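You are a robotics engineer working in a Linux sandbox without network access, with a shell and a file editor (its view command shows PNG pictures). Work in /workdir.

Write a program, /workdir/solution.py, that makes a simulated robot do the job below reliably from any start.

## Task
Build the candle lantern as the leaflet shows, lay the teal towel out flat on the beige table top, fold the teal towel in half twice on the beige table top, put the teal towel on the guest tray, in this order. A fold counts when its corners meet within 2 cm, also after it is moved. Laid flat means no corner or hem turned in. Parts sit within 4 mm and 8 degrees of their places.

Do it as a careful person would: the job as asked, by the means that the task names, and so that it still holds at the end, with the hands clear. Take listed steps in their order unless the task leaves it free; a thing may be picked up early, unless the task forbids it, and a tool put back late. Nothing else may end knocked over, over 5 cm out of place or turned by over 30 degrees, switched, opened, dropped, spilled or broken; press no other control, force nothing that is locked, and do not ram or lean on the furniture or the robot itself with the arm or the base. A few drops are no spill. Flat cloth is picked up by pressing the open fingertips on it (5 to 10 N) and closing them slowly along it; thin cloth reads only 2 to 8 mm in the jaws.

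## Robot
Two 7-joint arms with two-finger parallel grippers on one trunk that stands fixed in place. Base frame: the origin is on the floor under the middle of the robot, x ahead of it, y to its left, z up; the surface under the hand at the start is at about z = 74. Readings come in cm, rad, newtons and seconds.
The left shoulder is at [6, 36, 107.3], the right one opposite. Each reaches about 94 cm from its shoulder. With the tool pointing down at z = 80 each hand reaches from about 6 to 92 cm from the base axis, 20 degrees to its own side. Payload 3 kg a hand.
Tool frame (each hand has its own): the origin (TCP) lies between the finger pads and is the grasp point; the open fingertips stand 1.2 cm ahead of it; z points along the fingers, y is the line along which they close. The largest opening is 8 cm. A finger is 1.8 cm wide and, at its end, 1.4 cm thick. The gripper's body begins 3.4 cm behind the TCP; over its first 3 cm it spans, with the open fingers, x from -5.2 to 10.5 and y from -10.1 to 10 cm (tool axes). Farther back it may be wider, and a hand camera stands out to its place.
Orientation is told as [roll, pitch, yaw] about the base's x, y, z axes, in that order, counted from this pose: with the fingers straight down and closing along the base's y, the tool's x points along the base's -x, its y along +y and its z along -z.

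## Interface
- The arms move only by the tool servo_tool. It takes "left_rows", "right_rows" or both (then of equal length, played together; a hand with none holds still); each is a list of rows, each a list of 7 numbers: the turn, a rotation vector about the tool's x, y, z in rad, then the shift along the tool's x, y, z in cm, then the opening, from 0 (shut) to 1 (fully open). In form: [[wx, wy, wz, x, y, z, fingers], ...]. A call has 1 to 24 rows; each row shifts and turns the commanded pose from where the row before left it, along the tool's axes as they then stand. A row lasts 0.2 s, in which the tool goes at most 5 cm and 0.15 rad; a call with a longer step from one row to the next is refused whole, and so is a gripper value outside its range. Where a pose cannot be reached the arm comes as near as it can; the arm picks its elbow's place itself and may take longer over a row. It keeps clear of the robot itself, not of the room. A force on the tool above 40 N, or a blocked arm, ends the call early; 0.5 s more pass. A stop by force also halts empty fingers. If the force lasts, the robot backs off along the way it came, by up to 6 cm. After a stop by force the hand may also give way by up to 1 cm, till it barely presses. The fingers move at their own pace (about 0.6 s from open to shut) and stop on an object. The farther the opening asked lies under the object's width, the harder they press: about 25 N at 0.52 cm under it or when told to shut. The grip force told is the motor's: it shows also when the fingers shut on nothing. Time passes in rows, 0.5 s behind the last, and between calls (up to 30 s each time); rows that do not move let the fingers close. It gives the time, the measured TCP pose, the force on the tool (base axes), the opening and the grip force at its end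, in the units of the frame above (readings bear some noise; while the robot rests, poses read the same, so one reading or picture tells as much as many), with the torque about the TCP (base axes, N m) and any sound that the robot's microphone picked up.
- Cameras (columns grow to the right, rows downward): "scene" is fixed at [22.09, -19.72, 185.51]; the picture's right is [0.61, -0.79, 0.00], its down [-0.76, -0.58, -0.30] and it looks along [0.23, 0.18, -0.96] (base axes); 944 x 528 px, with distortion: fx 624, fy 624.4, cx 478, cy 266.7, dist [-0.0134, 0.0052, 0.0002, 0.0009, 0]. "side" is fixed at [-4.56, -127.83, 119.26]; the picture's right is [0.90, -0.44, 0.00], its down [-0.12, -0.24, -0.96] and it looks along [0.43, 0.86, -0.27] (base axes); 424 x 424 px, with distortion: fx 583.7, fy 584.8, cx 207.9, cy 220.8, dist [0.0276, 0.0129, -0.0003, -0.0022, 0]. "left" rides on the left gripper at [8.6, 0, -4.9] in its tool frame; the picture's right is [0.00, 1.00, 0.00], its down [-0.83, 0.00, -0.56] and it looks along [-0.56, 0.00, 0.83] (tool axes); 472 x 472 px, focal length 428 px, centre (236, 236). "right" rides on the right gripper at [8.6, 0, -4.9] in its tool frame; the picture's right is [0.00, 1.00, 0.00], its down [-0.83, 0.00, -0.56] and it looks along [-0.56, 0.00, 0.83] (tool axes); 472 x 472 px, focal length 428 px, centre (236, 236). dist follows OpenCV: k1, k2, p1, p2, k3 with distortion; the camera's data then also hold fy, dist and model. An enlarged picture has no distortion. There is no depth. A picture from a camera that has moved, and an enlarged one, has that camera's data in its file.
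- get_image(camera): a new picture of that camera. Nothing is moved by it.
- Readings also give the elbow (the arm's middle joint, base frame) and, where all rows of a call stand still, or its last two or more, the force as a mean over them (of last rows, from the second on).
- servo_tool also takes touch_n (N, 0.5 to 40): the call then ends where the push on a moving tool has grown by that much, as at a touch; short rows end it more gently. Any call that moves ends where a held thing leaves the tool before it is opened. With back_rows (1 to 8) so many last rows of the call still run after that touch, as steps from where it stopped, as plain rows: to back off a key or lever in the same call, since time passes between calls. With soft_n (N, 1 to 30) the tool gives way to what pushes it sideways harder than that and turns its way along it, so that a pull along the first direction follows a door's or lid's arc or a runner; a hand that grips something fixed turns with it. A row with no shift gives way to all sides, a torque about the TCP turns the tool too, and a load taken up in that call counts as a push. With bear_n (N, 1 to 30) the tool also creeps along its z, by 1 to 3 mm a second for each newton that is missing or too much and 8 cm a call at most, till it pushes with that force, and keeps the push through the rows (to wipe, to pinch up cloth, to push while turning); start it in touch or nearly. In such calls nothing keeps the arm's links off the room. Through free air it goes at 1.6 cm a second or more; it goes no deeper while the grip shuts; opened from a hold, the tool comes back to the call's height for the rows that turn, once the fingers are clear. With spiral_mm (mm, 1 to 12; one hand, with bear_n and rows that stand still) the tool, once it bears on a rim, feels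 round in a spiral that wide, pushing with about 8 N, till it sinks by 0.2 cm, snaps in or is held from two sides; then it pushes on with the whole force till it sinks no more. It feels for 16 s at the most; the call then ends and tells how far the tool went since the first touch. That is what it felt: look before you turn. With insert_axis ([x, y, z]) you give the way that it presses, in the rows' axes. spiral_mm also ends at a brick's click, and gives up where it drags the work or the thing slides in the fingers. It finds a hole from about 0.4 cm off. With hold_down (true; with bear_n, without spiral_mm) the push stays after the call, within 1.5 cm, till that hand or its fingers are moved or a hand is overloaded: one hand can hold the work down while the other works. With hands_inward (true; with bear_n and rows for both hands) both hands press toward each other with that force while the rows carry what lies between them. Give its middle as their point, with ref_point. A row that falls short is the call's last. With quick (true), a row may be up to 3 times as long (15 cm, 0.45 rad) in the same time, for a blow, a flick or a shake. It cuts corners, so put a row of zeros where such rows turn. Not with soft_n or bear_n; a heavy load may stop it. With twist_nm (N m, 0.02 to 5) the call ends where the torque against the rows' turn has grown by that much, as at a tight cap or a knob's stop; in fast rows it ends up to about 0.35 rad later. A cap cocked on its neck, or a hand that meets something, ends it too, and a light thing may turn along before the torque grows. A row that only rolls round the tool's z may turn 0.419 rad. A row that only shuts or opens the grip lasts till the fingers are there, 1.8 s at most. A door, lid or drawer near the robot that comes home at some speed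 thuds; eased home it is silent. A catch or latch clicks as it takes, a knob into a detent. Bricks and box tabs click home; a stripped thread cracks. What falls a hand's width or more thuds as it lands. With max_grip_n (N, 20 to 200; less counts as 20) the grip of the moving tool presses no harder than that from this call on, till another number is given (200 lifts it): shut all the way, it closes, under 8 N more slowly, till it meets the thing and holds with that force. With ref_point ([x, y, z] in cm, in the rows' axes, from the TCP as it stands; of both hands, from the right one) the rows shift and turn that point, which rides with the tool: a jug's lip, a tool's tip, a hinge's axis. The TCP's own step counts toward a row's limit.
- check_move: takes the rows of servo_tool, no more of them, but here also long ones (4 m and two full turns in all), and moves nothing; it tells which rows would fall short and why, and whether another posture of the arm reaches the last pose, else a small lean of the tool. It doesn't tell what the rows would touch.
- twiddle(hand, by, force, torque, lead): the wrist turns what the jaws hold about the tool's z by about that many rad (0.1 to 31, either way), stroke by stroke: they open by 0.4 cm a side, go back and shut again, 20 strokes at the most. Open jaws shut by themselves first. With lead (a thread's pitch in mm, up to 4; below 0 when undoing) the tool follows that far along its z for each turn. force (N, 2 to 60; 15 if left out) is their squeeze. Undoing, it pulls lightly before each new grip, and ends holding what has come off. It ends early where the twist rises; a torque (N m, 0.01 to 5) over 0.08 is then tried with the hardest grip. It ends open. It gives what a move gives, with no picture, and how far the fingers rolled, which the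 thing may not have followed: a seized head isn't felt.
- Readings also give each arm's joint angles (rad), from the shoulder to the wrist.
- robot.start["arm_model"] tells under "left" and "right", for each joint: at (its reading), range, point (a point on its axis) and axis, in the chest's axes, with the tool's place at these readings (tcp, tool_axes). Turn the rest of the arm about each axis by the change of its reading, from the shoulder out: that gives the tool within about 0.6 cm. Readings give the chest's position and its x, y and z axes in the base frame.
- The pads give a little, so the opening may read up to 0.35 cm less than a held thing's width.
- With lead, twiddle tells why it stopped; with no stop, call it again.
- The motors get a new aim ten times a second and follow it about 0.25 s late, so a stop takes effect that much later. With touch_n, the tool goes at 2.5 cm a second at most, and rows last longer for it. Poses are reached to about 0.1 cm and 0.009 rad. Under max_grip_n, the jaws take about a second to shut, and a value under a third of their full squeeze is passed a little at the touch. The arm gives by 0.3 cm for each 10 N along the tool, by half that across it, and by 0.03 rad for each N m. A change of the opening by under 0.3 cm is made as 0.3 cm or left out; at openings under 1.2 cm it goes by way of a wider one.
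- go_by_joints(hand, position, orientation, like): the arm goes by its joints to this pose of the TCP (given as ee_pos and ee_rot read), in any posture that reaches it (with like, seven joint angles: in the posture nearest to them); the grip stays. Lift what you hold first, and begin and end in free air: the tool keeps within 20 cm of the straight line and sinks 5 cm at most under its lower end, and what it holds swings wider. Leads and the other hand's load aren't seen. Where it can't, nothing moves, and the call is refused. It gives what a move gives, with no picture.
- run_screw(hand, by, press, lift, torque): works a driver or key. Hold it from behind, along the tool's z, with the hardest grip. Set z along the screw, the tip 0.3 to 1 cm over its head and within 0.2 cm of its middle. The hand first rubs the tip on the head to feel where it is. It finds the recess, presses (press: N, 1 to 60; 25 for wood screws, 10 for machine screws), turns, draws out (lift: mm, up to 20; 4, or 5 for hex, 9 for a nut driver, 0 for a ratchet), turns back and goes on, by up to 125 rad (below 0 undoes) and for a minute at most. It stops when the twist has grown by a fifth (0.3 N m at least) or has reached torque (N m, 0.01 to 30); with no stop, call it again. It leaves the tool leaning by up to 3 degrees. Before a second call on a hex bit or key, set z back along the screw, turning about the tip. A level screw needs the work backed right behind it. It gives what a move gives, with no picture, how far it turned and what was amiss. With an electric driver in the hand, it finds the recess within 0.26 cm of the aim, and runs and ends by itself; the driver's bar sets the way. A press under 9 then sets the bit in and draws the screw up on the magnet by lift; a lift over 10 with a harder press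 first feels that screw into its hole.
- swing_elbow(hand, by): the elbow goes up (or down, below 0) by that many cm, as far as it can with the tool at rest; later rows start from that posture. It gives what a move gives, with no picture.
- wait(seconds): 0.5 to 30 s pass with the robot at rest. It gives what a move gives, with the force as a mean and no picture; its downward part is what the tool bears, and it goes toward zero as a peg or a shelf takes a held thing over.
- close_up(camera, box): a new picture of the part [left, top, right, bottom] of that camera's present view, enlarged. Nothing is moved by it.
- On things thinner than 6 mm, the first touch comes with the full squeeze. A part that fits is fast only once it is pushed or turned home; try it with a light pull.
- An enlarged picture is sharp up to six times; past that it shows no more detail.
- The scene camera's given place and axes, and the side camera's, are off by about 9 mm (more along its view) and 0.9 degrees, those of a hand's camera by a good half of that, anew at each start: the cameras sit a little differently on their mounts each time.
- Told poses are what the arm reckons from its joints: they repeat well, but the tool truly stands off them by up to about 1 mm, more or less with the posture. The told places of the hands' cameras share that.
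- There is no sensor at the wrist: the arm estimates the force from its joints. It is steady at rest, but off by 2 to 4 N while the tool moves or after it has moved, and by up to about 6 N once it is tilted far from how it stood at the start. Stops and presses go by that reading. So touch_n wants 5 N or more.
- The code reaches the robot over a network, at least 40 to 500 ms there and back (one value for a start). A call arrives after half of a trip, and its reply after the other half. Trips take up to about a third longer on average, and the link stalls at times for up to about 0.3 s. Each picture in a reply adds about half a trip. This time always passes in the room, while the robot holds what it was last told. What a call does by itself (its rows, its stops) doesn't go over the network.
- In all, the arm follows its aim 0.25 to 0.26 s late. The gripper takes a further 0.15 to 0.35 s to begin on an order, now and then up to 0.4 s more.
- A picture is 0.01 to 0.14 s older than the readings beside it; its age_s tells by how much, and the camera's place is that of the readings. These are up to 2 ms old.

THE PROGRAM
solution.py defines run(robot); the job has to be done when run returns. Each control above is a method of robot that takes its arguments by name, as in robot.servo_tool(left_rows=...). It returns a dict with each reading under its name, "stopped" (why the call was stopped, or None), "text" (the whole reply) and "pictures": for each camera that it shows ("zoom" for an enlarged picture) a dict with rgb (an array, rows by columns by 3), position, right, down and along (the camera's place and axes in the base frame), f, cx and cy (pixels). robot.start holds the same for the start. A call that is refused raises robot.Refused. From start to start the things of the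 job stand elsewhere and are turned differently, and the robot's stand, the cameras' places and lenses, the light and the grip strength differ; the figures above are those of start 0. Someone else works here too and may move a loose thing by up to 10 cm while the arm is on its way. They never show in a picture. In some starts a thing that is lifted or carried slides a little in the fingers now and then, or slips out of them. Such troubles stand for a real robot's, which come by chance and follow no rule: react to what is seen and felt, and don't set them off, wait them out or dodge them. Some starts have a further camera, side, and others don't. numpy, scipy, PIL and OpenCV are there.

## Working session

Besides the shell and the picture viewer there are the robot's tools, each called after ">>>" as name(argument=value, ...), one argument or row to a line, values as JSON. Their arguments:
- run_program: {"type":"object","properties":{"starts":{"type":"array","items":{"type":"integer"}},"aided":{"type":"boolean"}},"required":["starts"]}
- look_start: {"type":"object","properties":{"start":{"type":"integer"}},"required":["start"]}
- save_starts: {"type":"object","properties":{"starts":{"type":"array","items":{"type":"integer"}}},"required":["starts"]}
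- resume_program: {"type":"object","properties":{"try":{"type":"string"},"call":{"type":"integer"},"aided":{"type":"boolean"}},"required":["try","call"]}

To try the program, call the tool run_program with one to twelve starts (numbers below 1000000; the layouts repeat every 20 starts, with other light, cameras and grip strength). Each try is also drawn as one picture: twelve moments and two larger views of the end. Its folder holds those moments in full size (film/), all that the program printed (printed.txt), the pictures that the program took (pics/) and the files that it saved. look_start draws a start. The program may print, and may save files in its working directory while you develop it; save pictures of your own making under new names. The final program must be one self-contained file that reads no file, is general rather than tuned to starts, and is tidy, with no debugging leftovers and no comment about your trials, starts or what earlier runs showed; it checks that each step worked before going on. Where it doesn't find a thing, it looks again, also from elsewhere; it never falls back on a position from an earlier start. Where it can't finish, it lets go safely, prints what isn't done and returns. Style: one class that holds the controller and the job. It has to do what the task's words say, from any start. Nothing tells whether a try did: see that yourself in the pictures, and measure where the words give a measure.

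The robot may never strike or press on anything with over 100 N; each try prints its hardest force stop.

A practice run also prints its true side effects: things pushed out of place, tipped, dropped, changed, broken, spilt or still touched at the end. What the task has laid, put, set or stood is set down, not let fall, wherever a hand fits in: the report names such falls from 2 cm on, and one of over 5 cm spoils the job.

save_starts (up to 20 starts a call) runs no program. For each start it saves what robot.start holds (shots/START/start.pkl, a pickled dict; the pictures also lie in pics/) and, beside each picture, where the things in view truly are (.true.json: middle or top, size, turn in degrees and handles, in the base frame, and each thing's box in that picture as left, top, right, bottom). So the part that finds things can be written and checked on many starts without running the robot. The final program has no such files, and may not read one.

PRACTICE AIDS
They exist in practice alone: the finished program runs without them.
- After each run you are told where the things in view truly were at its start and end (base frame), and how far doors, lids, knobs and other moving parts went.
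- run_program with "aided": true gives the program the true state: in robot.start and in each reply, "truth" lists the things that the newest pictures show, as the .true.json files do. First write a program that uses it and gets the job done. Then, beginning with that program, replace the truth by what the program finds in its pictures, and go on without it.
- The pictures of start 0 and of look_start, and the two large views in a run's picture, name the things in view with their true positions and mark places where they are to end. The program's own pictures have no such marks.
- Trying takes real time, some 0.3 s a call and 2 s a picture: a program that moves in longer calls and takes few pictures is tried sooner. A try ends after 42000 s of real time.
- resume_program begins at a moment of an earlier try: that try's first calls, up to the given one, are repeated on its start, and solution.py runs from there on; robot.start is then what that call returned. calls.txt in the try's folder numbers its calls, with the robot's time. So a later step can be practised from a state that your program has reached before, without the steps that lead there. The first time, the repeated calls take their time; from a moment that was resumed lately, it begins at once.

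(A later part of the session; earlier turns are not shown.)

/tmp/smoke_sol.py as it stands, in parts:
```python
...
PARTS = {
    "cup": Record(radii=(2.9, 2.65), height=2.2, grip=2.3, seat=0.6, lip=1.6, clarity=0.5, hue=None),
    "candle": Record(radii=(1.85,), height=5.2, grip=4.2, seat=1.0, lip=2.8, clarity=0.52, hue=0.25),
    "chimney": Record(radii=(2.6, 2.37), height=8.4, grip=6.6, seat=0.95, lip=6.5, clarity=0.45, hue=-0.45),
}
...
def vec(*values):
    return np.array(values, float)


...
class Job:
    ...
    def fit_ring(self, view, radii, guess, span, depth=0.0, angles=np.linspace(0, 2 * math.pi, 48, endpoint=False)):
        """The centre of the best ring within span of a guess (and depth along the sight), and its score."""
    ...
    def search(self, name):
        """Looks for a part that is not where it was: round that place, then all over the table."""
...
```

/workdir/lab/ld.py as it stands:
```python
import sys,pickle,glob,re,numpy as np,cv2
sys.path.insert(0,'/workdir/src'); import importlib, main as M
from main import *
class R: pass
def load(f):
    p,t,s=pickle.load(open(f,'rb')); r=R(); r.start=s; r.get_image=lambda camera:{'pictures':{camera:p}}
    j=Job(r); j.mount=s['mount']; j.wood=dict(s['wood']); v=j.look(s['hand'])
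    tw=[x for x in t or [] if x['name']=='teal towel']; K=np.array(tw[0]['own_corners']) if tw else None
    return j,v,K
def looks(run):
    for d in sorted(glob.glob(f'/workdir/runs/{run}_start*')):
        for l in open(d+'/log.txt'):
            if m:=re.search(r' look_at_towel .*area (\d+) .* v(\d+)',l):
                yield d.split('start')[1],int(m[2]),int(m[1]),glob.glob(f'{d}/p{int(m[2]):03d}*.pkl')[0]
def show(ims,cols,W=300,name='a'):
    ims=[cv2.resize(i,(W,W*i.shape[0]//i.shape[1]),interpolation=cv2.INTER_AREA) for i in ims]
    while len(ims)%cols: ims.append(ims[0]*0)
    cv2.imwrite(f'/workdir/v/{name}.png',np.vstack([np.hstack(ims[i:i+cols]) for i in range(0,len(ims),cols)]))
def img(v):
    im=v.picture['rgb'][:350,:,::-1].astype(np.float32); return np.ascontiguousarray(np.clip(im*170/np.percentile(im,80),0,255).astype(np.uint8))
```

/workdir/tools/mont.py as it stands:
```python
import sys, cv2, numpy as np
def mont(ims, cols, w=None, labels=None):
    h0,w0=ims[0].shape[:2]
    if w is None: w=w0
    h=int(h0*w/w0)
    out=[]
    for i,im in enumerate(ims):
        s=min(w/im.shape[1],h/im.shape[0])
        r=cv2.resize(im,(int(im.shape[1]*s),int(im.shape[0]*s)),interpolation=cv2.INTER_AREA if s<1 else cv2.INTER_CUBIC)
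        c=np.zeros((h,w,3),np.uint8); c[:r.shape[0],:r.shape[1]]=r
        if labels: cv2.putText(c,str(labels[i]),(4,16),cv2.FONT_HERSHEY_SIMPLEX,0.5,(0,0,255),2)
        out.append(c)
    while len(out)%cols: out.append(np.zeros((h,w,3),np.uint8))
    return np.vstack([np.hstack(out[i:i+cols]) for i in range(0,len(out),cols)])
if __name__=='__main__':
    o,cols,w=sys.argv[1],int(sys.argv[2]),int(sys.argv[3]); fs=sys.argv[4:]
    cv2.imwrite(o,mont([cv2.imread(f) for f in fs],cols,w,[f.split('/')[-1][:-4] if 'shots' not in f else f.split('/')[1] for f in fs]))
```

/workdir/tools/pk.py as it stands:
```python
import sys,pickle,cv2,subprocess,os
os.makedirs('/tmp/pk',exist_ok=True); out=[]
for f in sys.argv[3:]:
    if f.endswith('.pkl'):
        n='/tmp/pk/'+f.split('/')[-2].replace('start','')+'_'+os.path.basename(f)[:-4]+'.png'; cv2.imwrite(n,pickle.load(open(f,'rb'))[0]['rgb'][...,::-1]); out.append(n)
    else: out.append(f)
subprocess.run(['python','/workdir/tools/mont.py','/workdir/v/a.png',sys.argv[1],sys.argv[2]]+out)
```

```bash
cd /workdir && for r in 040 042 043 044; do python3 tools/f1.py $r 2>&1 | sed -E 's/\| botN.*//' | cut -c1-150; done; grep -h -A1 "DATA" runs/020_start*/log.txt 2>/dev/null | head -3; sed -n 1,63p dev/x6.py | grep -n "def \|fold" | head -20
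```

```text
040 40 vNone ps-0.12 n0.60 f-0.06 | n[-1.0  0.3] f[-1.0  0.9] | off R0.1 L0.2 in R3.3 L2.6 g['0.44', '0.61'] dx0.6 
040 43 vNone ps-0.06 n0.55 f-0.16 | n[-0.3  0.8] f[-0.3  0.4] | off R0.3 L0.6 in R3.3 L2.2 g['0.44', '0.64'] dx-0.1 
040 43 vNone ps-0.20 n0.70 f-0.17 | n[-0.4  0.1] f[-0.6  0.6] | off R0.5 L0.5 in R3.5 L2.6 g['0.44', '0.48'] dx-0.4 
040 46 vNone ps-0.07 n0.61 f0.53 | n[-3.5 -3.2] f[-1.4  5.8] | off R0.5 L0.2 in R3.2 L2.4 g['0.42', '0.42'] dx0.6 
040 49 vNone ps-0.05 n0.76 f0.41 | n[-0.9  0.6] f[-1.1  1.1] | off R0.4 L0.3 in R3.2 L2.5 g['0.65', '0.65'] dx1.0 
040 51 vNone ps-0.17 n0.76 f-0.13 | n[-0.7 -0.1] f[-1.1  0.7] | off R0.1 L0.2 in R3.4 L2.2 g['0.43', '0.44'] dx-0.6 
040 54 vNone ps-0.21 n0.62 f0.05 | n[-0.6  0.2] f[-0.7  1.1] | off R0.2 L0.3 in R3.4 L2.4 g['0.45', '0.45'] dx-1.0 
042 81 v53 ps-0.17 n0.69 f-0.02 | n[-0.8  0.5] f[-1.0  0.7] | off R0.1 L0.1 in R3.5 L2.4 g['0.44', '0.58'] dx1.1 
042 83 v54 ps-0.20 n0.66 f-0.29 | n[-2.6 -2.7] f[-0.2  2.5] | off R0.4 L0.3 in R3.9 L1.5 g['0.44', '0.62'] dx-1.2 
042 86 v51 ps-0.20 n0.73 f-0.10 | n[-1.4 -0.4] f[-1.6  1.1] | off R0.3 L0.4 in R3.5 L2.2 g['0.42', '0.42'] dx0.6 
042 88 v48 ps-0.10 n0.73 f-0.16 | n[-0.3 -0.3] f[-0.7  1.1] | off R0.6 L0.5 in R2.9 L2.2 g['0.54', '0.41'] dx2.5 
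042 91 v56 ps-0.15 n0.66 f-0.09 | n[-0.6  0.8] f[-1.1  1.5] | off R0.5 L0.3 in R3.3 L2.1 g['0.43', '0.62'] dx3.1 
043 02 v46 ps-0.15 n0.59 f-0.09 | n[-0.7  0.5] f[-0.5  1.1] | off R0.4 L0.3 in R3.3 L2.8 g['0.4', '0.44'] dx0.3 
043 03 v50 ps-0.13 n0.66 f-0.07 | n[-0.6  0.6] f[-0.6  0.7] | off R-0.2 L0.2 in R3.3 L2.9 g['0.62', '0.62'] dx-1.5 
043 03 v75 ps-0.18 n0.70 f-0.15 | n[-0.2  0.6] f[-0.4  1.2] | off R0.5 L0.2 in R3.3 L2.6 g['0.44', '0.7'] dx-2.1 
043 04 v55 ps-0.13 n0.64 f-0.08 | n[-1.0  0.2] f[-0.7  0.8] | off R0.7 L0.2 in R3.5 L2.3 g['0.46', '0.46'] dx1.2 
043 05 v83 ps-0.16 n0.66 f-0.15 | n[-0.7  0.0] f[1.2 2.9] | off R0.4 L0.1 in R3.5 L2.3 g['0.42', '0.42'] dx0.1 
043 05 v108 ps-0.19 n0.69 f-0.02 | n[-1.1 -0.2] f[-1.3  0.7] | off R0.4 L0.0 in R3.5 L2.3 g['0.58', '0.45'] dx0.2 
043 06 v54 ps-0.16 n0.65 f-0.12 | n[-0.7  0.4] f[0.9 2.6] | off R0.4 L0.3 in R3.5 L2.2 g['0.42', '0.45'] dx0.3 
043 06 v79 ps-0.19 n0.58 f-0.16 | n[-4.4 -4.2] f[-4.6  2.2] | off R0.4 L0.2 in R3.5 L2.3 g['0.46', '0.61'] dx0.1 
043 07 v50 ps-0.17 n0.59 f-0.16 | n[-0.5  0.7] f[-0.5  1.7] | off R0.4 L0.3 in R3.5 L2.3 g['0.56', '0.45'] dx4.2 
043 07 v74 ps-0.18 n0.68 f-0.13 | n[-0.5  0.3] f[-0.7  1.2] | off R0.4 L0.3 in R3.6 L2.4 g['0.45', '0.46'] dx4.2 
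043 10 v59 ps-0.12 n0.58 f-0.07 | n[-0.3  0.8] f[-0.2  1.4] | off R0.3 L0.4 in R3.6 L2.4 g['0.42', '0.44'] dx2.4 
043 13 v60 ps-0.18 n0.70 f-0.12 | n[-2.0 -0.3] f[-2.2  2.3] | off R-0.1 L0.2 in R3.5 L2.5 g['0.48', '0.48'] dx-2.0 
043 14 v49 ps-0.14 n0.70 f-0.11 | n[-0.3 -0.2] f[-0.5  0.9] | off R0.2 L0.0 in R3.2 L2.8 g['0.42', '0.42'] dx-0.4 
043 14 v70 ps-0.13 n0.70 f-0.17 | n[-0.5  0.2] f[-0.7  1.2] | off R-0.0 L0.0 in R3.2 L2.5 g['0.42', '0.42'] dx0.3 
043 15 v64 ps-0.17 n0.71 f-0.01 | n[-2.4 -0.5] f[-2.1  2.6] | off R0.4 L0.2 in R3.8 L2.3 g['0.51', '0.61'] dx-1.1 
043 19 v73 ps-0.14 n0.66 f-0.05 | n[-2.5 -2.6] f[-0.5  2.7] | off R0.8 L0.5 in R3.1 L2.5 g['0.44', '0.5'] dx0.3 
044 20 v183 ps-0.13 n0.63 f-0.12 | n[-1.5 -1.9] f[-1.7  1.3] | off R0.8 L0.3 in R3.6 L2.4 g['0.42', '0.72'] dx6.2 
044 23 v57 ps-0.11 n0.63 f-0.07 | n[-1.2  0.8] f[-1.5  2.0] | off R-0.1 L0.2 in R3.6 L2.5 g['0.47', '0.45'] dx-2.1 
044 28 v55 ps-0.12 n0.63 f-0.08 | n[-0.2  0.4] f[0.1 0.7] | off R0.6 L0.4 in R3.4 L2.5 g['0.47', '0.47'] dx2.3 
044 29 v61 ps-0.12 n0.61 f-0.09 | n[-0.8 -0.4] f[-0.6  1.0] | off R-0.2 L-0.1 in R3.2 L2.9 g['0.42', '0.44'] dx-2.8 
044 31 v84 ps-0.12 n0.63 f-0.07 | n[-4.3 -0.3] f[-3.7  5.9] | off R0.7 L0.7 in R3.5 L1.7 g['0.43', '0.61'] dx2.0 
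044 33 v73 ps-0.13 n0.55 f-0.10 | n[-0.3  0.3] f[-0.3  1.0] | off R-0.0 L-0.0 in R3.5 L2.2 g['0.45', '0.46'] dx-1.1 
044 34 v60 ps-0.12 n0.57 f-0.09 | n[-3.0 -4.0] f[-3.2  1.1] | off R0.7 L0.5 in R3.3 L2.3 g['0.44', '0.41'] dx1.6 
044 38 v53 ps-0.14 n0.63 f-0.06 | n[-0.7 -0.7] f[-0.7  0.9] | off R0.3 L0.1 in R3.3 L2.8 g['0.4', '0.4'] dx1.1 
2:def _K(j): return np.array(j.robot.truth.get('teal towel',{}).get('own_corners',np.zeros((4,3))))-[0,0,74]
3:def _T(j,tag):
6:def _setup(j):
9:    Job.check_fold=lambda *a:None
11:    def shifted(s,v,h=0.4):
16:def _variant(n):
21:def _pinch(j,grips,opening,force,layers,start,final=0):
32:def _tilt(ax,way,a): return Rotation.from_rotvec(a*vec(*across(way),0)).as_matrix()@ax
33:def _fold2(j,half,V):
47:def _rehang(j,p,V,tray):
60:def _job(j):
63:    p=_fold2(j,half,V); _rehang(j,p,V,0)
```

```bash
cd /workdir && for r in 043_start104 043_start102 044_start128 044_start129; do echo == $r; grep -E "second_fold|turn_out" runs/$r/arm.txt | head -4 | cut -c1-260; done; grep -B3 -A3 "arm near" runs/043_start104/log.txt | cut -c1-250 | head -20; python3 tools/pk.py 6 230 runs/044_start128/p0{58,59,60,61,62,66,67}*.pkl runs/044_start129/p0{64,68,69}*.pkl runs/044_start133/p0{76,77,81,82}*.pkl runs/044_start138/p0{56,61,62}*.pkl runs/044_start120/p186*.pkl
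```

```text
== 043_start104
207 419.8 ['turn_out'] [25.03, 26.57, 84.7] [10.42, 43.8, 138.7] [0.4, 0.4, -0.3] 2.34 [25.04, -12.21, 84.58] [3.09, -29.39, 139.22] [0.2, -0.4, -0.6] 2.41 [1.337, -0.379, -0.838, 3.033, -0.787, 0.913, -0.344]
256 558.5 ['second_fold'] [52.64, 11.93, 90.04] [18.9, 31.6, 137.0] [0.5, -0.2, 0.1] 5.41 [52.27, -3.86, 89.9] [13.22, -17.6, 133.29] [-0.7, 2.4, 0.4] 5.35 [0.157, 0.182, 0.288, 2.372, 0.367, 0.52, -1.473]
261 570.9 ['second_fold'] [36.03, 12.9, 82.16] [18.2, 33.2, 137.5] [0.7, -0.6, -1.1] 0.69 [35.89, -3.63, 82.21] [8.7, -18.99, 135.1] [-0.8, 1.9, -0.3] 1.35 [-0.372, 0.195, 1.026, 2.829, 0.55, 0.079, -1.511]
== 043_start102
181 356.0 ['turn_out'] [25.24, 21.84, 84.6] [7.9, 38.29, 139.8] [-0.5, 0.2, -1.5] 2.44 [25.32, -17.45, 84.6] [-9.11, -23.1, 133.21] [1.0, -0.3, -1.2] 2.4 [0.998, -0.269, -0.354, 3.033, -0.438, 0.677, -0.536]
202 415.4 ['second_fold'] [51.47, 12.97, 90.02] [17.61, 31.09, 137.39] [-0.1, 2.8, 1.6] 5.4 [50.89, -2.96, 90.02] [17.39, -25.07, 135.89] [1.2, 0.0, -0.6] 5.4 [0.325, 0.143, 0.117, 2.414, 0.435, 0.525, -1.536]
207 429.3 ['second_fold'] [32.2, 14.11, 77.91] [27.31, 46.0, 129.89] [0.6, 0.9, 3.2] 1.08 [31.94, -2.67, 78.02] [16.59, -20.59, 134.09] [0.7, 0.9, 1.4] 1.36 [-0.717, 0.627, 0.909, 2.728, -1.669, 0.236, 0.143]
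209 435.3 ['turn_out'] [27.96, 14.33, 86.1] [14.71, 46.51, 136.98] [-1.5, 1.0, -1.2] 3.16 [27.58, -2.53, 86.15] [10.02, -29.0, 139.01] [0.5, -0.2, -0.3] 3.2 [-1.494, 0.44, 1.88, 3.035, -0.567, 0.283, -0.632]
== 044_start128
218 432.6 ['turn_out'] [25.26, 26.72, 84.66] [10.4, 43.9, 138.7] [1.7, 0.1, 0.7] 2.23 [25.15, -11.95, 84.59] [3.81, -29.69, 139.31] [-1.4, 1.2, -1.3] 2.36 [1.332, -0.379, -0.843, 3.033, -0.798, 0.909, -0.351]
237 493.6 ['second_fold'] [52.24, 8.11, 90.15] [19.2, 29.92, 136.6] [0.7, 0.2, 0.1] 5.39 [51.86, -7.66, 89.92] [22.81, -36.6, 135.3] [0.0, 0.1, -0.3] 5.39 [0.326, 0.206, 0.19, 2.33, 0.382, 0.515, -1.398]
242 506.5 ['second_fold'] [32.62, 8.82, 78.02] [20.6, 27.48, 135.19] [0.6, 0.8, 1.7] 0.9 [32.72, -7.67, 78.03] [25.01, -32.8, 133.68] [-0.4, 2.0, 0.6] 1.21 [0.264, 0.311, 0.559, 2.709, 0.925, 0.124, -1.702]
244 511.4 ['turn_out'] [28.52, 8.85, 86.02] [8.3, 30.59, 139.4] [0.9, 0.8, 1.1] 3.22 [28.47, -7.6, 86.06] [18.09, -40.29, 137.3] [0.5, 0.2, -1.3] 3.22 [0.279, -0.099, 0.581, 2.826, 0.859, 0.513, -1.485]
== 044_start129
245 487.5 ['turn_out'] [34.2, 19.69, 84.66] [9.49, 31.8, 139.49] [-0.9, 1.1, 0.5] 2.5 [34.27, -19.62, 84.59] [9.99, -32.43, 139.51] [0.0, -0.1, 0.8] 2.47 [0.038, -0.11, 0.52, 2.897, 0.243, 0.436, -1.246]
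263 537.2 ['second_fold'] [58.3, 6.5, 90.0] [24.5, 31.4, 133.8] [0.3, -0.2, 1.2] 5.4 [57.94, -9.0, 89.99] [21.7, -27.89, 134.79] [0.5, 0.4, 0.7] 5.4 [0.07, 0.38, 0.417, 2.112, 0.14, 0.581, -1.26]
268 549.7 ['second_fold'] [38.38, 7.59, 78.03] [24.3, 29.69, 133.61] [2.3, -1.5, 2.3] 0.66 [38.55, -8.58, 77.97] [21.4, -25.49, 134.11] [-0.2, 0.4, 0.5] 0.74 [0.101, 0.405, 0.569, 2.663, 0.284, -0.005, -1.271]
270 554.8 ['turn_out'] [34.36, 7.69, 86.21] [12.01, 30.2, 138.91] [0.9, 0.5, 0.5] 3.25 [34.51, -8.52, 86.21] [11.61, -30.29, 139.0] [0.7, 0.0, 0.0] 3.24 [-0.241, 0.007, 1.028, 2.735, 0.714, 0.389, -1.464]
551s #253 first_fold  -> towel(area 672 30.8x23.0 at [42.1 4.8] ax [-1.00 0.00] tips [27 15]104 [28 -6]109 [57 -6]110 [57 16]123) 
DATA {"tag": "half", "t": 551.3, "v": 55, "K": [[56.7, 15.9, 0.8], [26.9, 15.4, 0.7], [27.9, 15.2, 0.3], [57.4, 15.1, 0.3]], "O": [2, 1, 0, 3], "top": 1.6}
568s #260  pinch 5.4 2.8 -> () [53.8 15.5 5.1] [27.4 15.6 0.7] [28.3 15.4 0.3] [53.7 14.2 1.8] open 0.44 | L[52.4 12.2 77.5] g0.73 f[-0 -0 0] R[52.0 -3.9 77.5] g1.32 f[1 1 0]
   !! #261 stopped in row 11 (left hand): the arm was blocked (arm near the other arm); the commanded pose is now the mea
571s #261 second_fold  -> RAISED stopped in row 11 (left hand): the arm was blocked (arm near 
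DATA {"tag": "packet", "t": 570.9, "v": 56, "K": [[36.7, 16.3, 10.1], [27.4, 15.6, 0.7], [28.3, 15.4, 0.3], [37.8, 14.7, 6.7]], "O": [2, 1, 0, 3], "top": 10.1}
Setback: stopped in row 11 (left hand): the arm was blocked (arm near the other arm); the commanded pose is now the measured one
596s #269  release  -> None [50.1 4.8 0.3] [36.2 19.0 0.7] [36.9 18.7 0.3] [46.3 4.8 0.4] open 0.31 | R[45.9 -5.0 78.2] g3.96 f[-1 -0 -0]
605s #272 let_go  -> None 
608s #274 look_at_towel  -> towel(area 424 28.8x20.8 at [45.3 7.8] ax [-0.60 0.80] tips [36 19]112 [34 10]115 [46 -9]128 [38 1]134 [56 0]150) v57 T [50.1 4.8 0.3] [36.2 19.0 0.7] [36.9 18.7 0.3] [46.3 4.8 0.4] open 0.33
```

View /workdir/v/a.png

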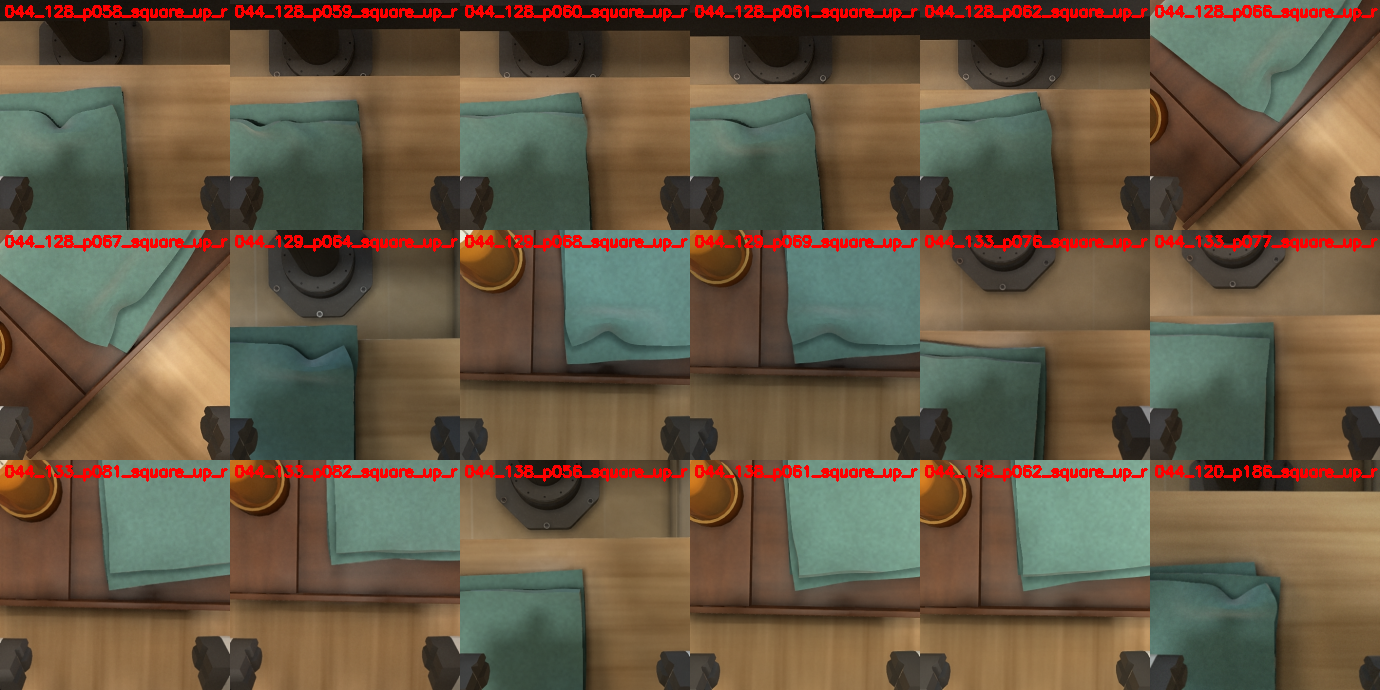

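```bash
cd /workdir && grep -n -B9 -A9 "122 N" runs/044_start126/log.txt | cut -c1-330; echo; grep -n -B7 -A4 "arm near the robot" runs/044_start128/log.txt | cut -c1-300 | head -16; python3 tools/pk.py 6 230 runs/044_start135/p0{86,90,91,92,93,94,95,96}*.pkl runs/044_start131/p0{81,82,83,84}*.pkl runs/044_start126/p10[3-7]*.pkl runs/044_start134/p059*.pkl
```

```text
150-597s #326 look_at_towel  -> towel(area 706 47.6x25.0 at [54.0 1.7] ax [-0.02 1.00] tips [43 25]71 [44 -22]97 [66 10]105 [59 -13]112 [51 -20]131 [41 19]146) v103 T [42.3 24.3 2.9] [66.3 10.2 0.4] [50.7 -19.5 0.9] [59.5 -12.6 0.8] open 0.55
151-597s #326 lies_flat  -> False 
152-597s #326 long_edge  -> None 
153-620s #333   pinch 5.0 -> () [43.1 24.0 3.1] [63.9 9.5 0.7] [50.8 -19.5 1.0] [59.5 -12.7 0.8] open 0.57 | L[63.1 9.3 77.0] g0.66 f[0 0 -1]
154-620s #333  take_tip left -> -1.57 
155-632s #338  trail left -> (point=[57.00 -0.20] inward=[0.41 0.91] angle=108.68) 
156-653s #344   pinch 6.0 -> () [50.8 27.0 0.3] [56.2 31.7 22.2] [58.2 21.6 0.3] [57.1 -0.1 3.6] open 0.32 | L[56.2 31.0 98.7] g0.63 f[-0 -1 0] R[58.3 2.7 77.0] g0.42 f[-2 -2 -0]
157-653s #344  take_tip right -> -0.00 
158-661s #346  stretch 35.7 -> 51.49  | L[62.4 27.8 108.0] g0.65 f[1 -3 0] R[62.5 -23.7 108.0] g0.4 f[-2 2 -0]
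159:   !! #349 stopped in row 10 (left hand): the force on the tool passed its limit at 122 N (the readings are from after th
160-668s #349  spread 47.5 25.5 5.0 -> RAISED stopped in row 10 (left hand): the force on the tool passed  [52.5 11.9 0.3] [48.6 26.4 2.8] [63.3 -8.4 0.3] [48.0 -24.7 5.6] open 0.41 | L[48.3 25.7 79.3] g0.63 f[1 -2 9] R[48.2 -21.6 79.0] g0.4 f[0 -2 0]
161-668s #349 spread_by_diagonal  -> RAISED stopped in row 10 (left hand): the force on the tool passed  
162:Setback: stopped in row 10 (left hand): the force on the tool passed its limit at 122 N (the readings are from after the stop); the commanded pose is now the measured one
163-697s #356  release  -> None [51.8 5.4 0.3] [46.4 21.6 0.3] [45.8 -4.4 1.7] [50.5 -12.3 2.8] open 0.26 | R[52.2 -10.0 78.2] g4.0 f[-1 -2 -1]
164-703s #358 let_go  -> None 
165-706s #360 look_at_towel  -> towel(area 324 32.5x16.1 at [50.1 5.1] ax [-0.50 0.87] tips [53 -12]82 [46 -4]97 [43 19]115 [47 21]115 [43 2]140 [57 10]146) v107 T [51.8 5.4 0.3] [46.4 21.6 0.3] [45.8 -4.3 1.7] [51.8 -12.4 1.3] open 0.26
166-706s #360 lies_flat  -> False 
167-706s #360 long_edge  -> None 
168-722s #366   pinch 5.0 -> () [51.7 4.8 0.3] [47.1 21.4 0.3] [44.4 -4.5 1.2] [46.2 -10.3 0.8] open 0.25 | R[48.3 -2.0 79.6] g0.82 f[-1 -2 -1]
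169-722s #366  take_tip right -> -1.57 
170-747s #376  trail right -> (point=[59.60 -1.20] inward=[0.14 -0.99] angle=112.45) 
171-766s #381   pinch 6.0 -> ? [51.9 -14.2 1.1] [59.6 -1.3 2.0] [65.1 -27.6 3.0] [53.8 -22.0 12.5] open 0.26 | L[60.1 -4.4 75.5] g0.66 f[1 1 12] R[56.0 -29.0 91.1] g0.75 f[-2 -2 -0]

77-324s #180  take_tip right -> 1.57 
78-335s #185  trail right -> (point=[45.60 -3.00] inward=[0.71 -0.71] angle=107.92) 
79-357s #191   pinch 6.0 -> () [45.3 -3.4 3.8] [46.7 -21.5 0.4] [42.4 -29.3 20.6] [40.6 -23.9 3.6] open 0.19 | L[48.0 -5.2 77.0] g0.62 f[0 0 -2] R[46.9 -29.1 98.9] g0.43 f[0 2 0]
80-357s #191  take_tip left -> 0.00 
81-365s #193  stretch 32.4 -> 47.32  | L[53.0 31.0 108.0] g0.59 f[-0 -3 2] R[53.0 -16.3 107.9] g0.43 f[1 4 -0]
82-372s #196  spread 43.3 25.5 5.0 -> None [29.4 31.3 4.6] [52.5 17.3 0.4] [29.2 -17.2 0.3] [44.2 -7.3 1.2] open 0.54 | L[30.5 28.9 76.4] g0.59 f[2 -0 0] R[30.4 -14.4 76.5] g0.43 f[1 2 2]
83-379s #197  release  -> None [28.9 31.8 3.3] [52.6 17.3 0.4] [28.8 -17.8 0.3] [44.3 -7.2 1.2] open 0.56 | L[30.5 28.9 76.5] g4.0 f[2 1 2] R[30.4 -14.4 76.7] g4.03 f[0 0 2]
84:   !! #198 stopped in row 3 (left hand): the arm was blocked (arm near the robot's body); the commanded pose is now the m
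85-381s #198 spread_by_diagonal  -> RAISED stopped in row 3 (left hand): the arm was blocked (arm near  
86:Setback: stopped in row 3 (left hand): the arm was blocked (arm near the robot's body); the commanded pose is now the measured one
87-395s #204 let_go  -> None 
88-398s #206 look_at_towel  -> towel(area 731 51.3x25.5 at [39.2 6.5] ax [0.03 1.00] tips [28 32]77 [29 -19]99 [52 17]105 [44 -7]119 [26 -14]155) v53 T [27.9 31.9 2.3] [52.6 17.3 0.4] [29.1 -19.1 0.3] [44.3 -7.2 1.2] open 0.58
89-398s #206 lies_flat  -> False 
90-398s #206 long_edge  -> (cost=28.77 turn=0.56 outward=[0.85 -0.53]) 
```

View /workdir/v/a.png

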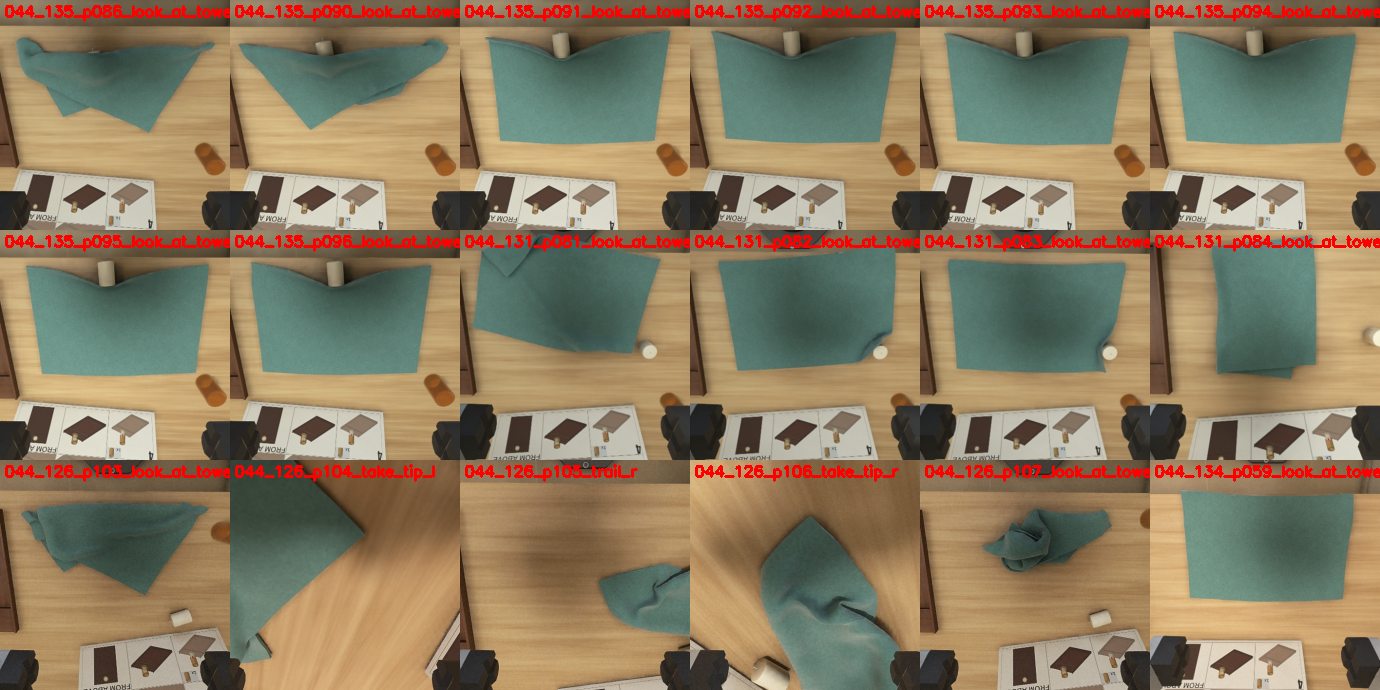

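```bash
cd /workdir && awk '/insert chimney/{f=1} f' runs/044_start124/log.txt | cut -c1-250 | grep -v "lies_flat\|take_tip" | head -40; grep -A1 "v181" runs/044_start120/log.txt | cut -c1-300; python3 tools/pk.py 6 230 runs/044_start124/p0{44,45,46,47,48,49,50,51,52,53,54,55,56,57,58,62}*.pkl runs/044_start120/p18[12]*.pkl
```

```text
272s #156 insert chimney 0.1 -> None T[58.6, -33.3, 79.2] tilt 180 yaw 135.0T[45.1, -33.3, 75.1] tilt 0 yaw -90.0 | R[61.4 -33.0 96.4] g8.01 f[-1 -0 -1]
276s #158 look_at_towel  -> towel(area 384 24.0x23.6 at [43.6 2.5] ax [-0.81 0.58] tips [46 -13]97 [50 12]106 [30 4]112 [29 -1]119 [52 10]123 [39 12]134 [34 6]136) v44 T [37.1 7.0 0.3] [49.7 12.5 0.7] [45.8 -13.9 0.3] [30.3 4.3 1.0] open 0.3
276s #158 long_edge  -> None 
293s #164   pinch 5.0 -> () [37.1 7.0 0.3] [49.7 12.5 0.7] [46.5 -12.3 0.3] [30.7 4.2 1.2] open 0.31 | R[45.6 -10.2 77.3] g0.57 f[-1 0 -2]
   !! #166 stopped in row 6 (right hand): the held thing left the tool; the commanded pose is now the measured one
296s #166  trail right -> RAISED stopped in row 6 (right hand): the held thing left the tool; 
296s #166 spread_by_diagonal  -> RAISED stopped in row 6 (right hand): the held thing left the tool; 
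Setback: stopped in row 6 (right hand): the held thing left the tool; the commanded pose is now the measured one
301s #168 let_go  -> None 
305s #170 look_at_towel  -> towel(area 368 26.6x20.0 at [42.3 3.0] ax [-0.99 0.11] tips [31 4]112 [54 -8]113 [50 12]114 [29 -1]119 [52 10]125 [34 7]136 [39 12]139) v46 T [37.1 7.0 0.3] [49.7 12.5 0.7] [53.9 -8.2 0.3] [30.9 4.0 1.1] open 0.29
305s #170 long_edge  -> None 
319s #176   pinch 5.0 -> () [37.3 7.7 0.3] [49.7 12.5 0.6] [51.9 -9.2 0.3] [32.3 2.1 1.9] open 0.28 | R[33.5 2.2 77.8] g1.11 f[-2 2 -0]
343s #187  trail right -> (point=[55.80 -3.00] inward=[-0.58 -0.81] angle=110.19) 
361s #193   pinch 6.0 -> () [39.9 -21.5 2.8] [55.3 -3.8 4.1] [35.5 -24.2 2.2] [46.9 -28.3 14.7] open 0.26 | L[53.7 -5.6 77.0] g0.6 f[0 -2 2] R[47.2 -28.9 90.9] g0.93 f[-3 2 0]
368s #195  stretch 28.0 -> 39.10  | L[53.1 26.7 108.0] g0.45 f[-1 -2 -1] R[52.9 -12.4 108.2] g0.9 f[-1 3 0]
374s #197  release 5.0 -> None [54.5 30.7 13.4] [53.5 28.8 41.3] [50.0 35.2 0.3] [52.5 21.7 0.3] open 0.14 | L[53.1 26.8 114.0] g0.45 f[-1 -0 -2] R[53.0 -6.5 100.2] g4.95 f[-0 0 1]
414s #213  trail left -> (point=[50.80 6.20] inward=[-0.36 0.93] angle=142.64) 
428s #219   pinch 6.0 -> () [48.7 26.1 1.4] [49.1 35.9 26.1] [52.1 20.6 0.4] [40.2 10.2 0.5] open 0.26 | L[47.0 36.2 98.7] g0.42 f[-2 -0 0] R[49.2 9.0 77.2] g0.81 f[0 1 -0]
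435s #221  stretch 34.7 -> 42.70  | L[53.1 28.6 108.0] g0.42 f[-1 -4 -0] R[53.0 -14.1 108.0] g0.75 f[-1 2 1]
439s #223  release 5.0 -> None [47.5 -3.9 0.9] [61.5 0.0 1.5] [50.6 -17.4 25.9] [48.2 -17.1 31.5] open 0.14 | L[53.1 22.7 100.2] g5.01 f[-1 -1 -1] R[52.9 -14.1 114.0] g0.75 f[-2 2 -2]
470s #236  trail right -> (point=[50.60 2.40] inward=[0.21 -0.98] angle=111.70) 
489s #242   pinch 6.0 -> () [50.1 1.5 3.9] [54.5 -8.7 0.3] [42.6 -28.4 3.0] [45.8 -23.6 8.1] open 0.28 | L[51.0 -0.7 77.0] g0.63 f[-0 1 1] R[47.0 -29.0 91.0] g0.72 f[-1 1 2]
498s #245  stretch 31.8 -> 43.62  | L[53.0 29.1 108.0] g0.48 f[-0 -3 -0] R[53.0 -14.6 107.9] g0.69 f[-1 5 1]
504s #248  spread 39.6 25.5 5.0 -> None [30.3 28.6 4.4] [54.3 21.8 0.3] [39.7 -16.8 0.3] [38.8 -12.6 0.3] open 0.67 | L[30.4 27.0 76.4] g0.48 f[-1 -2 5] R[30.5 -12.8 76.5] g0.72 f[-0 1 4]
508s #249  release  -> None [27.9 28.6 4.0] [54.3 21.8 0.3] [39.7 -16.8 0.3] [39.0 -12.5 0.3] open 0.71 | L[30.5 27.0 76.6] g3.99 f[-2 -1 -1] R[30.4 -12.8 76.6] g4.02 f[-2 -0 -0]
510s #250 spread_by_diagonal  -> None 
518s #254 look_at_towel  -> towel(area 950 43.9x29.9 at [35.3 4.2] ax [0.24 0.97] tips [27 -16]106 [26 29]112 [54 22]112 [25 24]148 [39 -19]152) v58 T [25.7 28.4 0.3] [54.3 21.8 0.3] [39.7 -16.8 0.3] [39.0 -12.5 0.3] open 0.73
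518s #254 long_edge  -> None 
539s #261   pinch 5.0 -> () [27.0 29.0 0.3] [52.2 20.5 0.7] [40.0 -17.1 0.3] [39.5 -12.0 0.3] open 0.73 | L[51.6 20.0 77.1] g0.69 f[-1 1 -2]
551s #266  trail left -> (point=[48.80 5.00] inward=[0.25 0.97] angle=110.94) 
571s #272   pinch 6.0 -> () [37.1 29.7 1.0] [46.9 37.1 22.4] [49.7 28.2 0.5] [48.9 4.9 3.6] open 0.38 | L[46.9 36.3 98.9] g0.66 f[-0 1 -1] R[49.6 8.1 77.1] g0.45 f[-1 1 2]
578s #274  stretch 35.8 -> 52.81  | L[53.0 33.6 108.0] g0.72 f[-0 -5 0] R[53.0 -19.2 108.0] g0.45 f[-1 5 1]
585s #277  spread 48.8 25.5 5.0 -> None [38.3 16.4 0.7] [29.7 32.7 0.3] [44.4 -3.0 0.3] [30.3 -20.6 2.9] open 0.46 | L[30.5 31.6 76.5] g0.66 f[-1 -2 -1] R[30.5 -17.4 76.5] g0.45 f[-2 1 1]
592s #278  release  -> None [38.5 16.2 0.8] [29.6 33.7 0.3] [44.3 -3.0 0.3] [28.9 -19.1 0.8] open 0.49 | L[30.5 31.6 76.7] g3.99 f[-1 0 -2] R[30.4 -17.4 76.6] g3.96 f[-1 -1 -1]
594s #279 spread_by_diagonal  -> None 
601s #283 look_at_towel  -> towel(area 630 52.3x19.6 at [36.9 7.8] ax [-0.04 1.00] tips [29 -19]91 [29 34]115 [47 -5]130 [27 31]146) v62 T [38.5 16.2 0.8] [29.5 33.7 0.3] [44.3 -3.0 0.3] [28.6 -19.0 0.9] open 0.49
601s #283 long_edge  -> (cost=31.17 turn=-0.43 outward=[0.91 0.42]) 
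614s #288  pinch 4.4 3.3 -> () [38.4 16.3 0.6] [27.5 33.2 2.7] [43.0 -3.6 2.0] [28.6 -18.9 0.9] open 0.45 | L[28.7 30.2 77.3] g0.48 f[-2 -1 -2] R[43.4 -4.2 77.1] g0.69 f[-1 0 0]
619s #290  stretch  -> 40.47  | L[53.0 27.5 108.0] g0.48 f[-1 -4 -1] R[53.0 -13.0 108.0] g0.66 f[-2 2 0]
627s #293  spread 39.3 27.6 3.6 -> None [52.9 27.6 1.5] [30.1 29.8 1.5] [29.1 -11.6 1.5] [50.4 -16.6 0.5] open 0.83 | L[29.1 26.8 76.3] g0.48 f[-2 -3 1] R[29.1 -12.4 76.5] g0.66 f[1 1 2]
791s #478 look_at_towel  -> towel(area 1294 44.7x30.3 at [43.6 -0.4] ax [0.06 1.00] tips [30 21]101 [28 -22]102 [59 21]106 [57 -23]121) v181 T [59.1 20.8 0.6] [29.4 21.0 0.3] [27.4 -22.2 0.5] [56.6 -23.4 0.3] open 0.99
791s #478 lies_flat  -> False 
```

View /workdir/v/a.png

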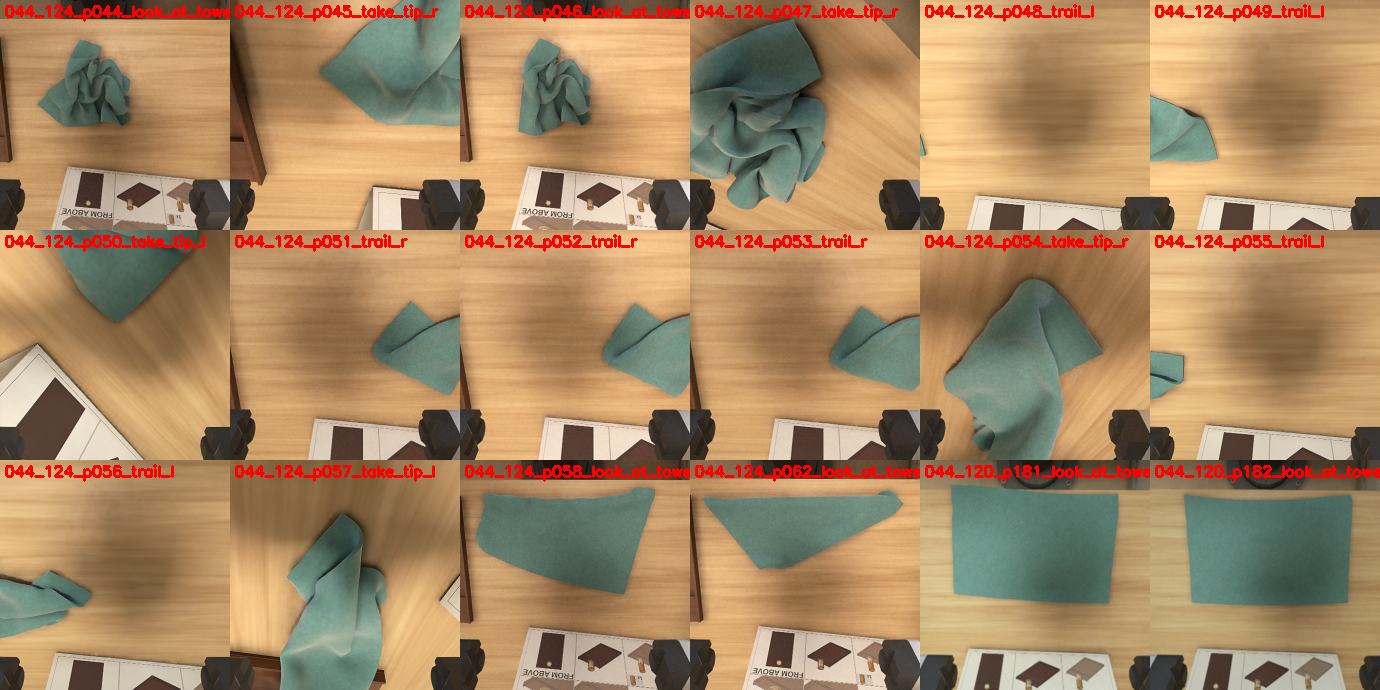

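```bash
cd /workdir && cat > lab/k2.py <<'EOF'
from ld import *
N={'cup':'brass candle cup','candle':'votive candle','chimney':'amber glass chimney'}
rng=np.random.default_rng(0); P={n:[] for n in N}; Q={n:[] for n in N}
for d in sorted(glob.glob('/workdir/runs/04[2-4]_start*')):
    L=open(d+'/log.txt').read().split('\n'); seen=set()
    for i,l in enumerate(L):
        m=re.search(r'sight_ring (left|right) -> \(\[(\S+) (\S+) (\S+)\] v(\d+)',l)
        if not m: continue
        n=int(m[5]); f=glob.glob(f'{d}/p{n+1:03d}_pick_?.pkl')
        if not f: continue
        rim=vec(*map(float,m.groups()[1:4])); name={76.2:'cup',79.2:'candle',82.4:'chimney'}[round(rim[2],1)]
        if (name,m[1]) in seen: continue
        p,t,s=pickle.load(open(f[0],'rb')); T=[x for x in t if x['name']==N[name]]
        if not T or T[0].get('tilt',0)%180>10: continue
        seen.add((name,m[1])); j,v,_=load(f[0]); c,sc=j.fit_ring(v,PARTS[name].radii,rim,1.0,1.2); off=np.linalg.norm(rim[:2]-T[0]['centre'][:2])
        if off<1:
            P[name].append((sc,np.linalg.norm((c-rim)[:2]),c[2]-rim[2],d[-7:]+m[1][0]))
            r=rng.uniform(1.6,5); a=rng.uniform(0,6.28); g=rim+(r*math.cos(a),r*math.sin(a),0); c,sc=j.fit_ring(v,PARTS[name].radii,g,1.0,1.2); Q[name].append((sc,np.linalg.norm((c-g)[:2]),r))
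        else: print('moved',d[-7:],name,round(off,1),round(sc,2),np.linalg.norm((c-rim)[:2]).round(2))
for n in N:
    print(n,len(P[n]),'low',[(round(a,2),round(b,2),round(c,2),d) for a,b,c,d in sorted(P[n])[:3]],'far',[(round(a,2),round(b,2),round(c,2),d) for a,b,c,d in sorted(P[n],key=lambda x:-x[1])[:3]])
    print('   neg',[tuple(round(float(x),2) for x in q) for q in sorted(Q[n])[::-1][:8]])
EOF
cd lab && time python3 k2.py 2>&1 | sed 's/np.float[0-9]*//g'
```

```text
moved start91 candle 4.9 0.24 0.84
moved start94 cup 7.4 0.18 1.68
moved tart104 cup 6.6 0.15 1.08
moved tart106 chimney 6.8 0.23 1.08
moved tart110 cup 5.2 0.22 1.04
moved tart113 candle 10.0 0.2 1.5
moved tart115 candle 5.9 0.18 1.02
moved tart119 candle 6.7 0.17 1.14
moved tart126 cup 10.0 0.18 0.35
moved tart129 cup 5.4 0.16 0.84
moved tart138 chimney 8.8 0.16 0.89
cup 62 low [((0.67), (0.12), (0.07), 'tart123r'), ((0.76), (0.11), (-0.07), 'start84l'), ((0.77), (0.02), (0.04), 'tart103r')] far [((0.81), (0.27), (-0.54), 'tart131l'), ((0.81), (0.18), (0.18), 'tart134l'), ((0.83), (0.14), (0.07), 'tart100l')]
   neg [(0.6, 1.87, 1.65), (0.49, 1.52, 2.26), (0.44, 1.75, 2.58), (0.43, 1.27, 2.2), (0.43, 1.48, 2.48), (0.43, 1.75, 2.83), (0.43, 1.56, 2.44), (0.42, 1.16, 1.89)]
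candle 57 low [((0.56), (0.22), (0.25), 'tart105l'), ((0.58), (0.39), (-0.44), 'tart128l'), ((0.58), (0.35), (-0.16), 'tart138r')] far [((0.58), (0.39), (-0.44), 'tart128l'), ((0.6), (0.38), (-0.16), 'start92r'), ((0.65), (0.37), (-0.27), 'tart110r')]
   neg [(0.56, 1.51, 1.63), (0.46, 2.59, 3.1), (0.39, 0.58, 3.01), (0.36, 2.13, 4.28), (0.35, 1.08, 2.89), (0.35, 0.61, 3.01), (0.34, 0.42, 4.13), (0.34, 0.89, 3.53)]
chimney 59 low [((0.59), (0.13), (0.0), 'tart129r'), ((0.6), (0.03), (0.09), 'start81r'), ((0.6), (0.11), (-0.13), 'tart129l')] far [((0.6), (0.24), (-0.11), 'start84l'), ((0.67), (0.21), (-0.09), 'start96l'), ((0.66), (0.19), (-0.18), 'tart103l')]
   neg [(0.6, 1.67, 1.7), (0.46, 1.36, 1.9), (0.43, 1.62, 2.18), (0.38, 1.65, 1.82), (0.34, 1.33, 2.28), (0.33, 1.27, 1.87), (0.33, 1.24, 1.64), (0.31, 1.66, 3.93)]
real	0m26.552s
user	0m24.341s
sys	0m2.736s
```

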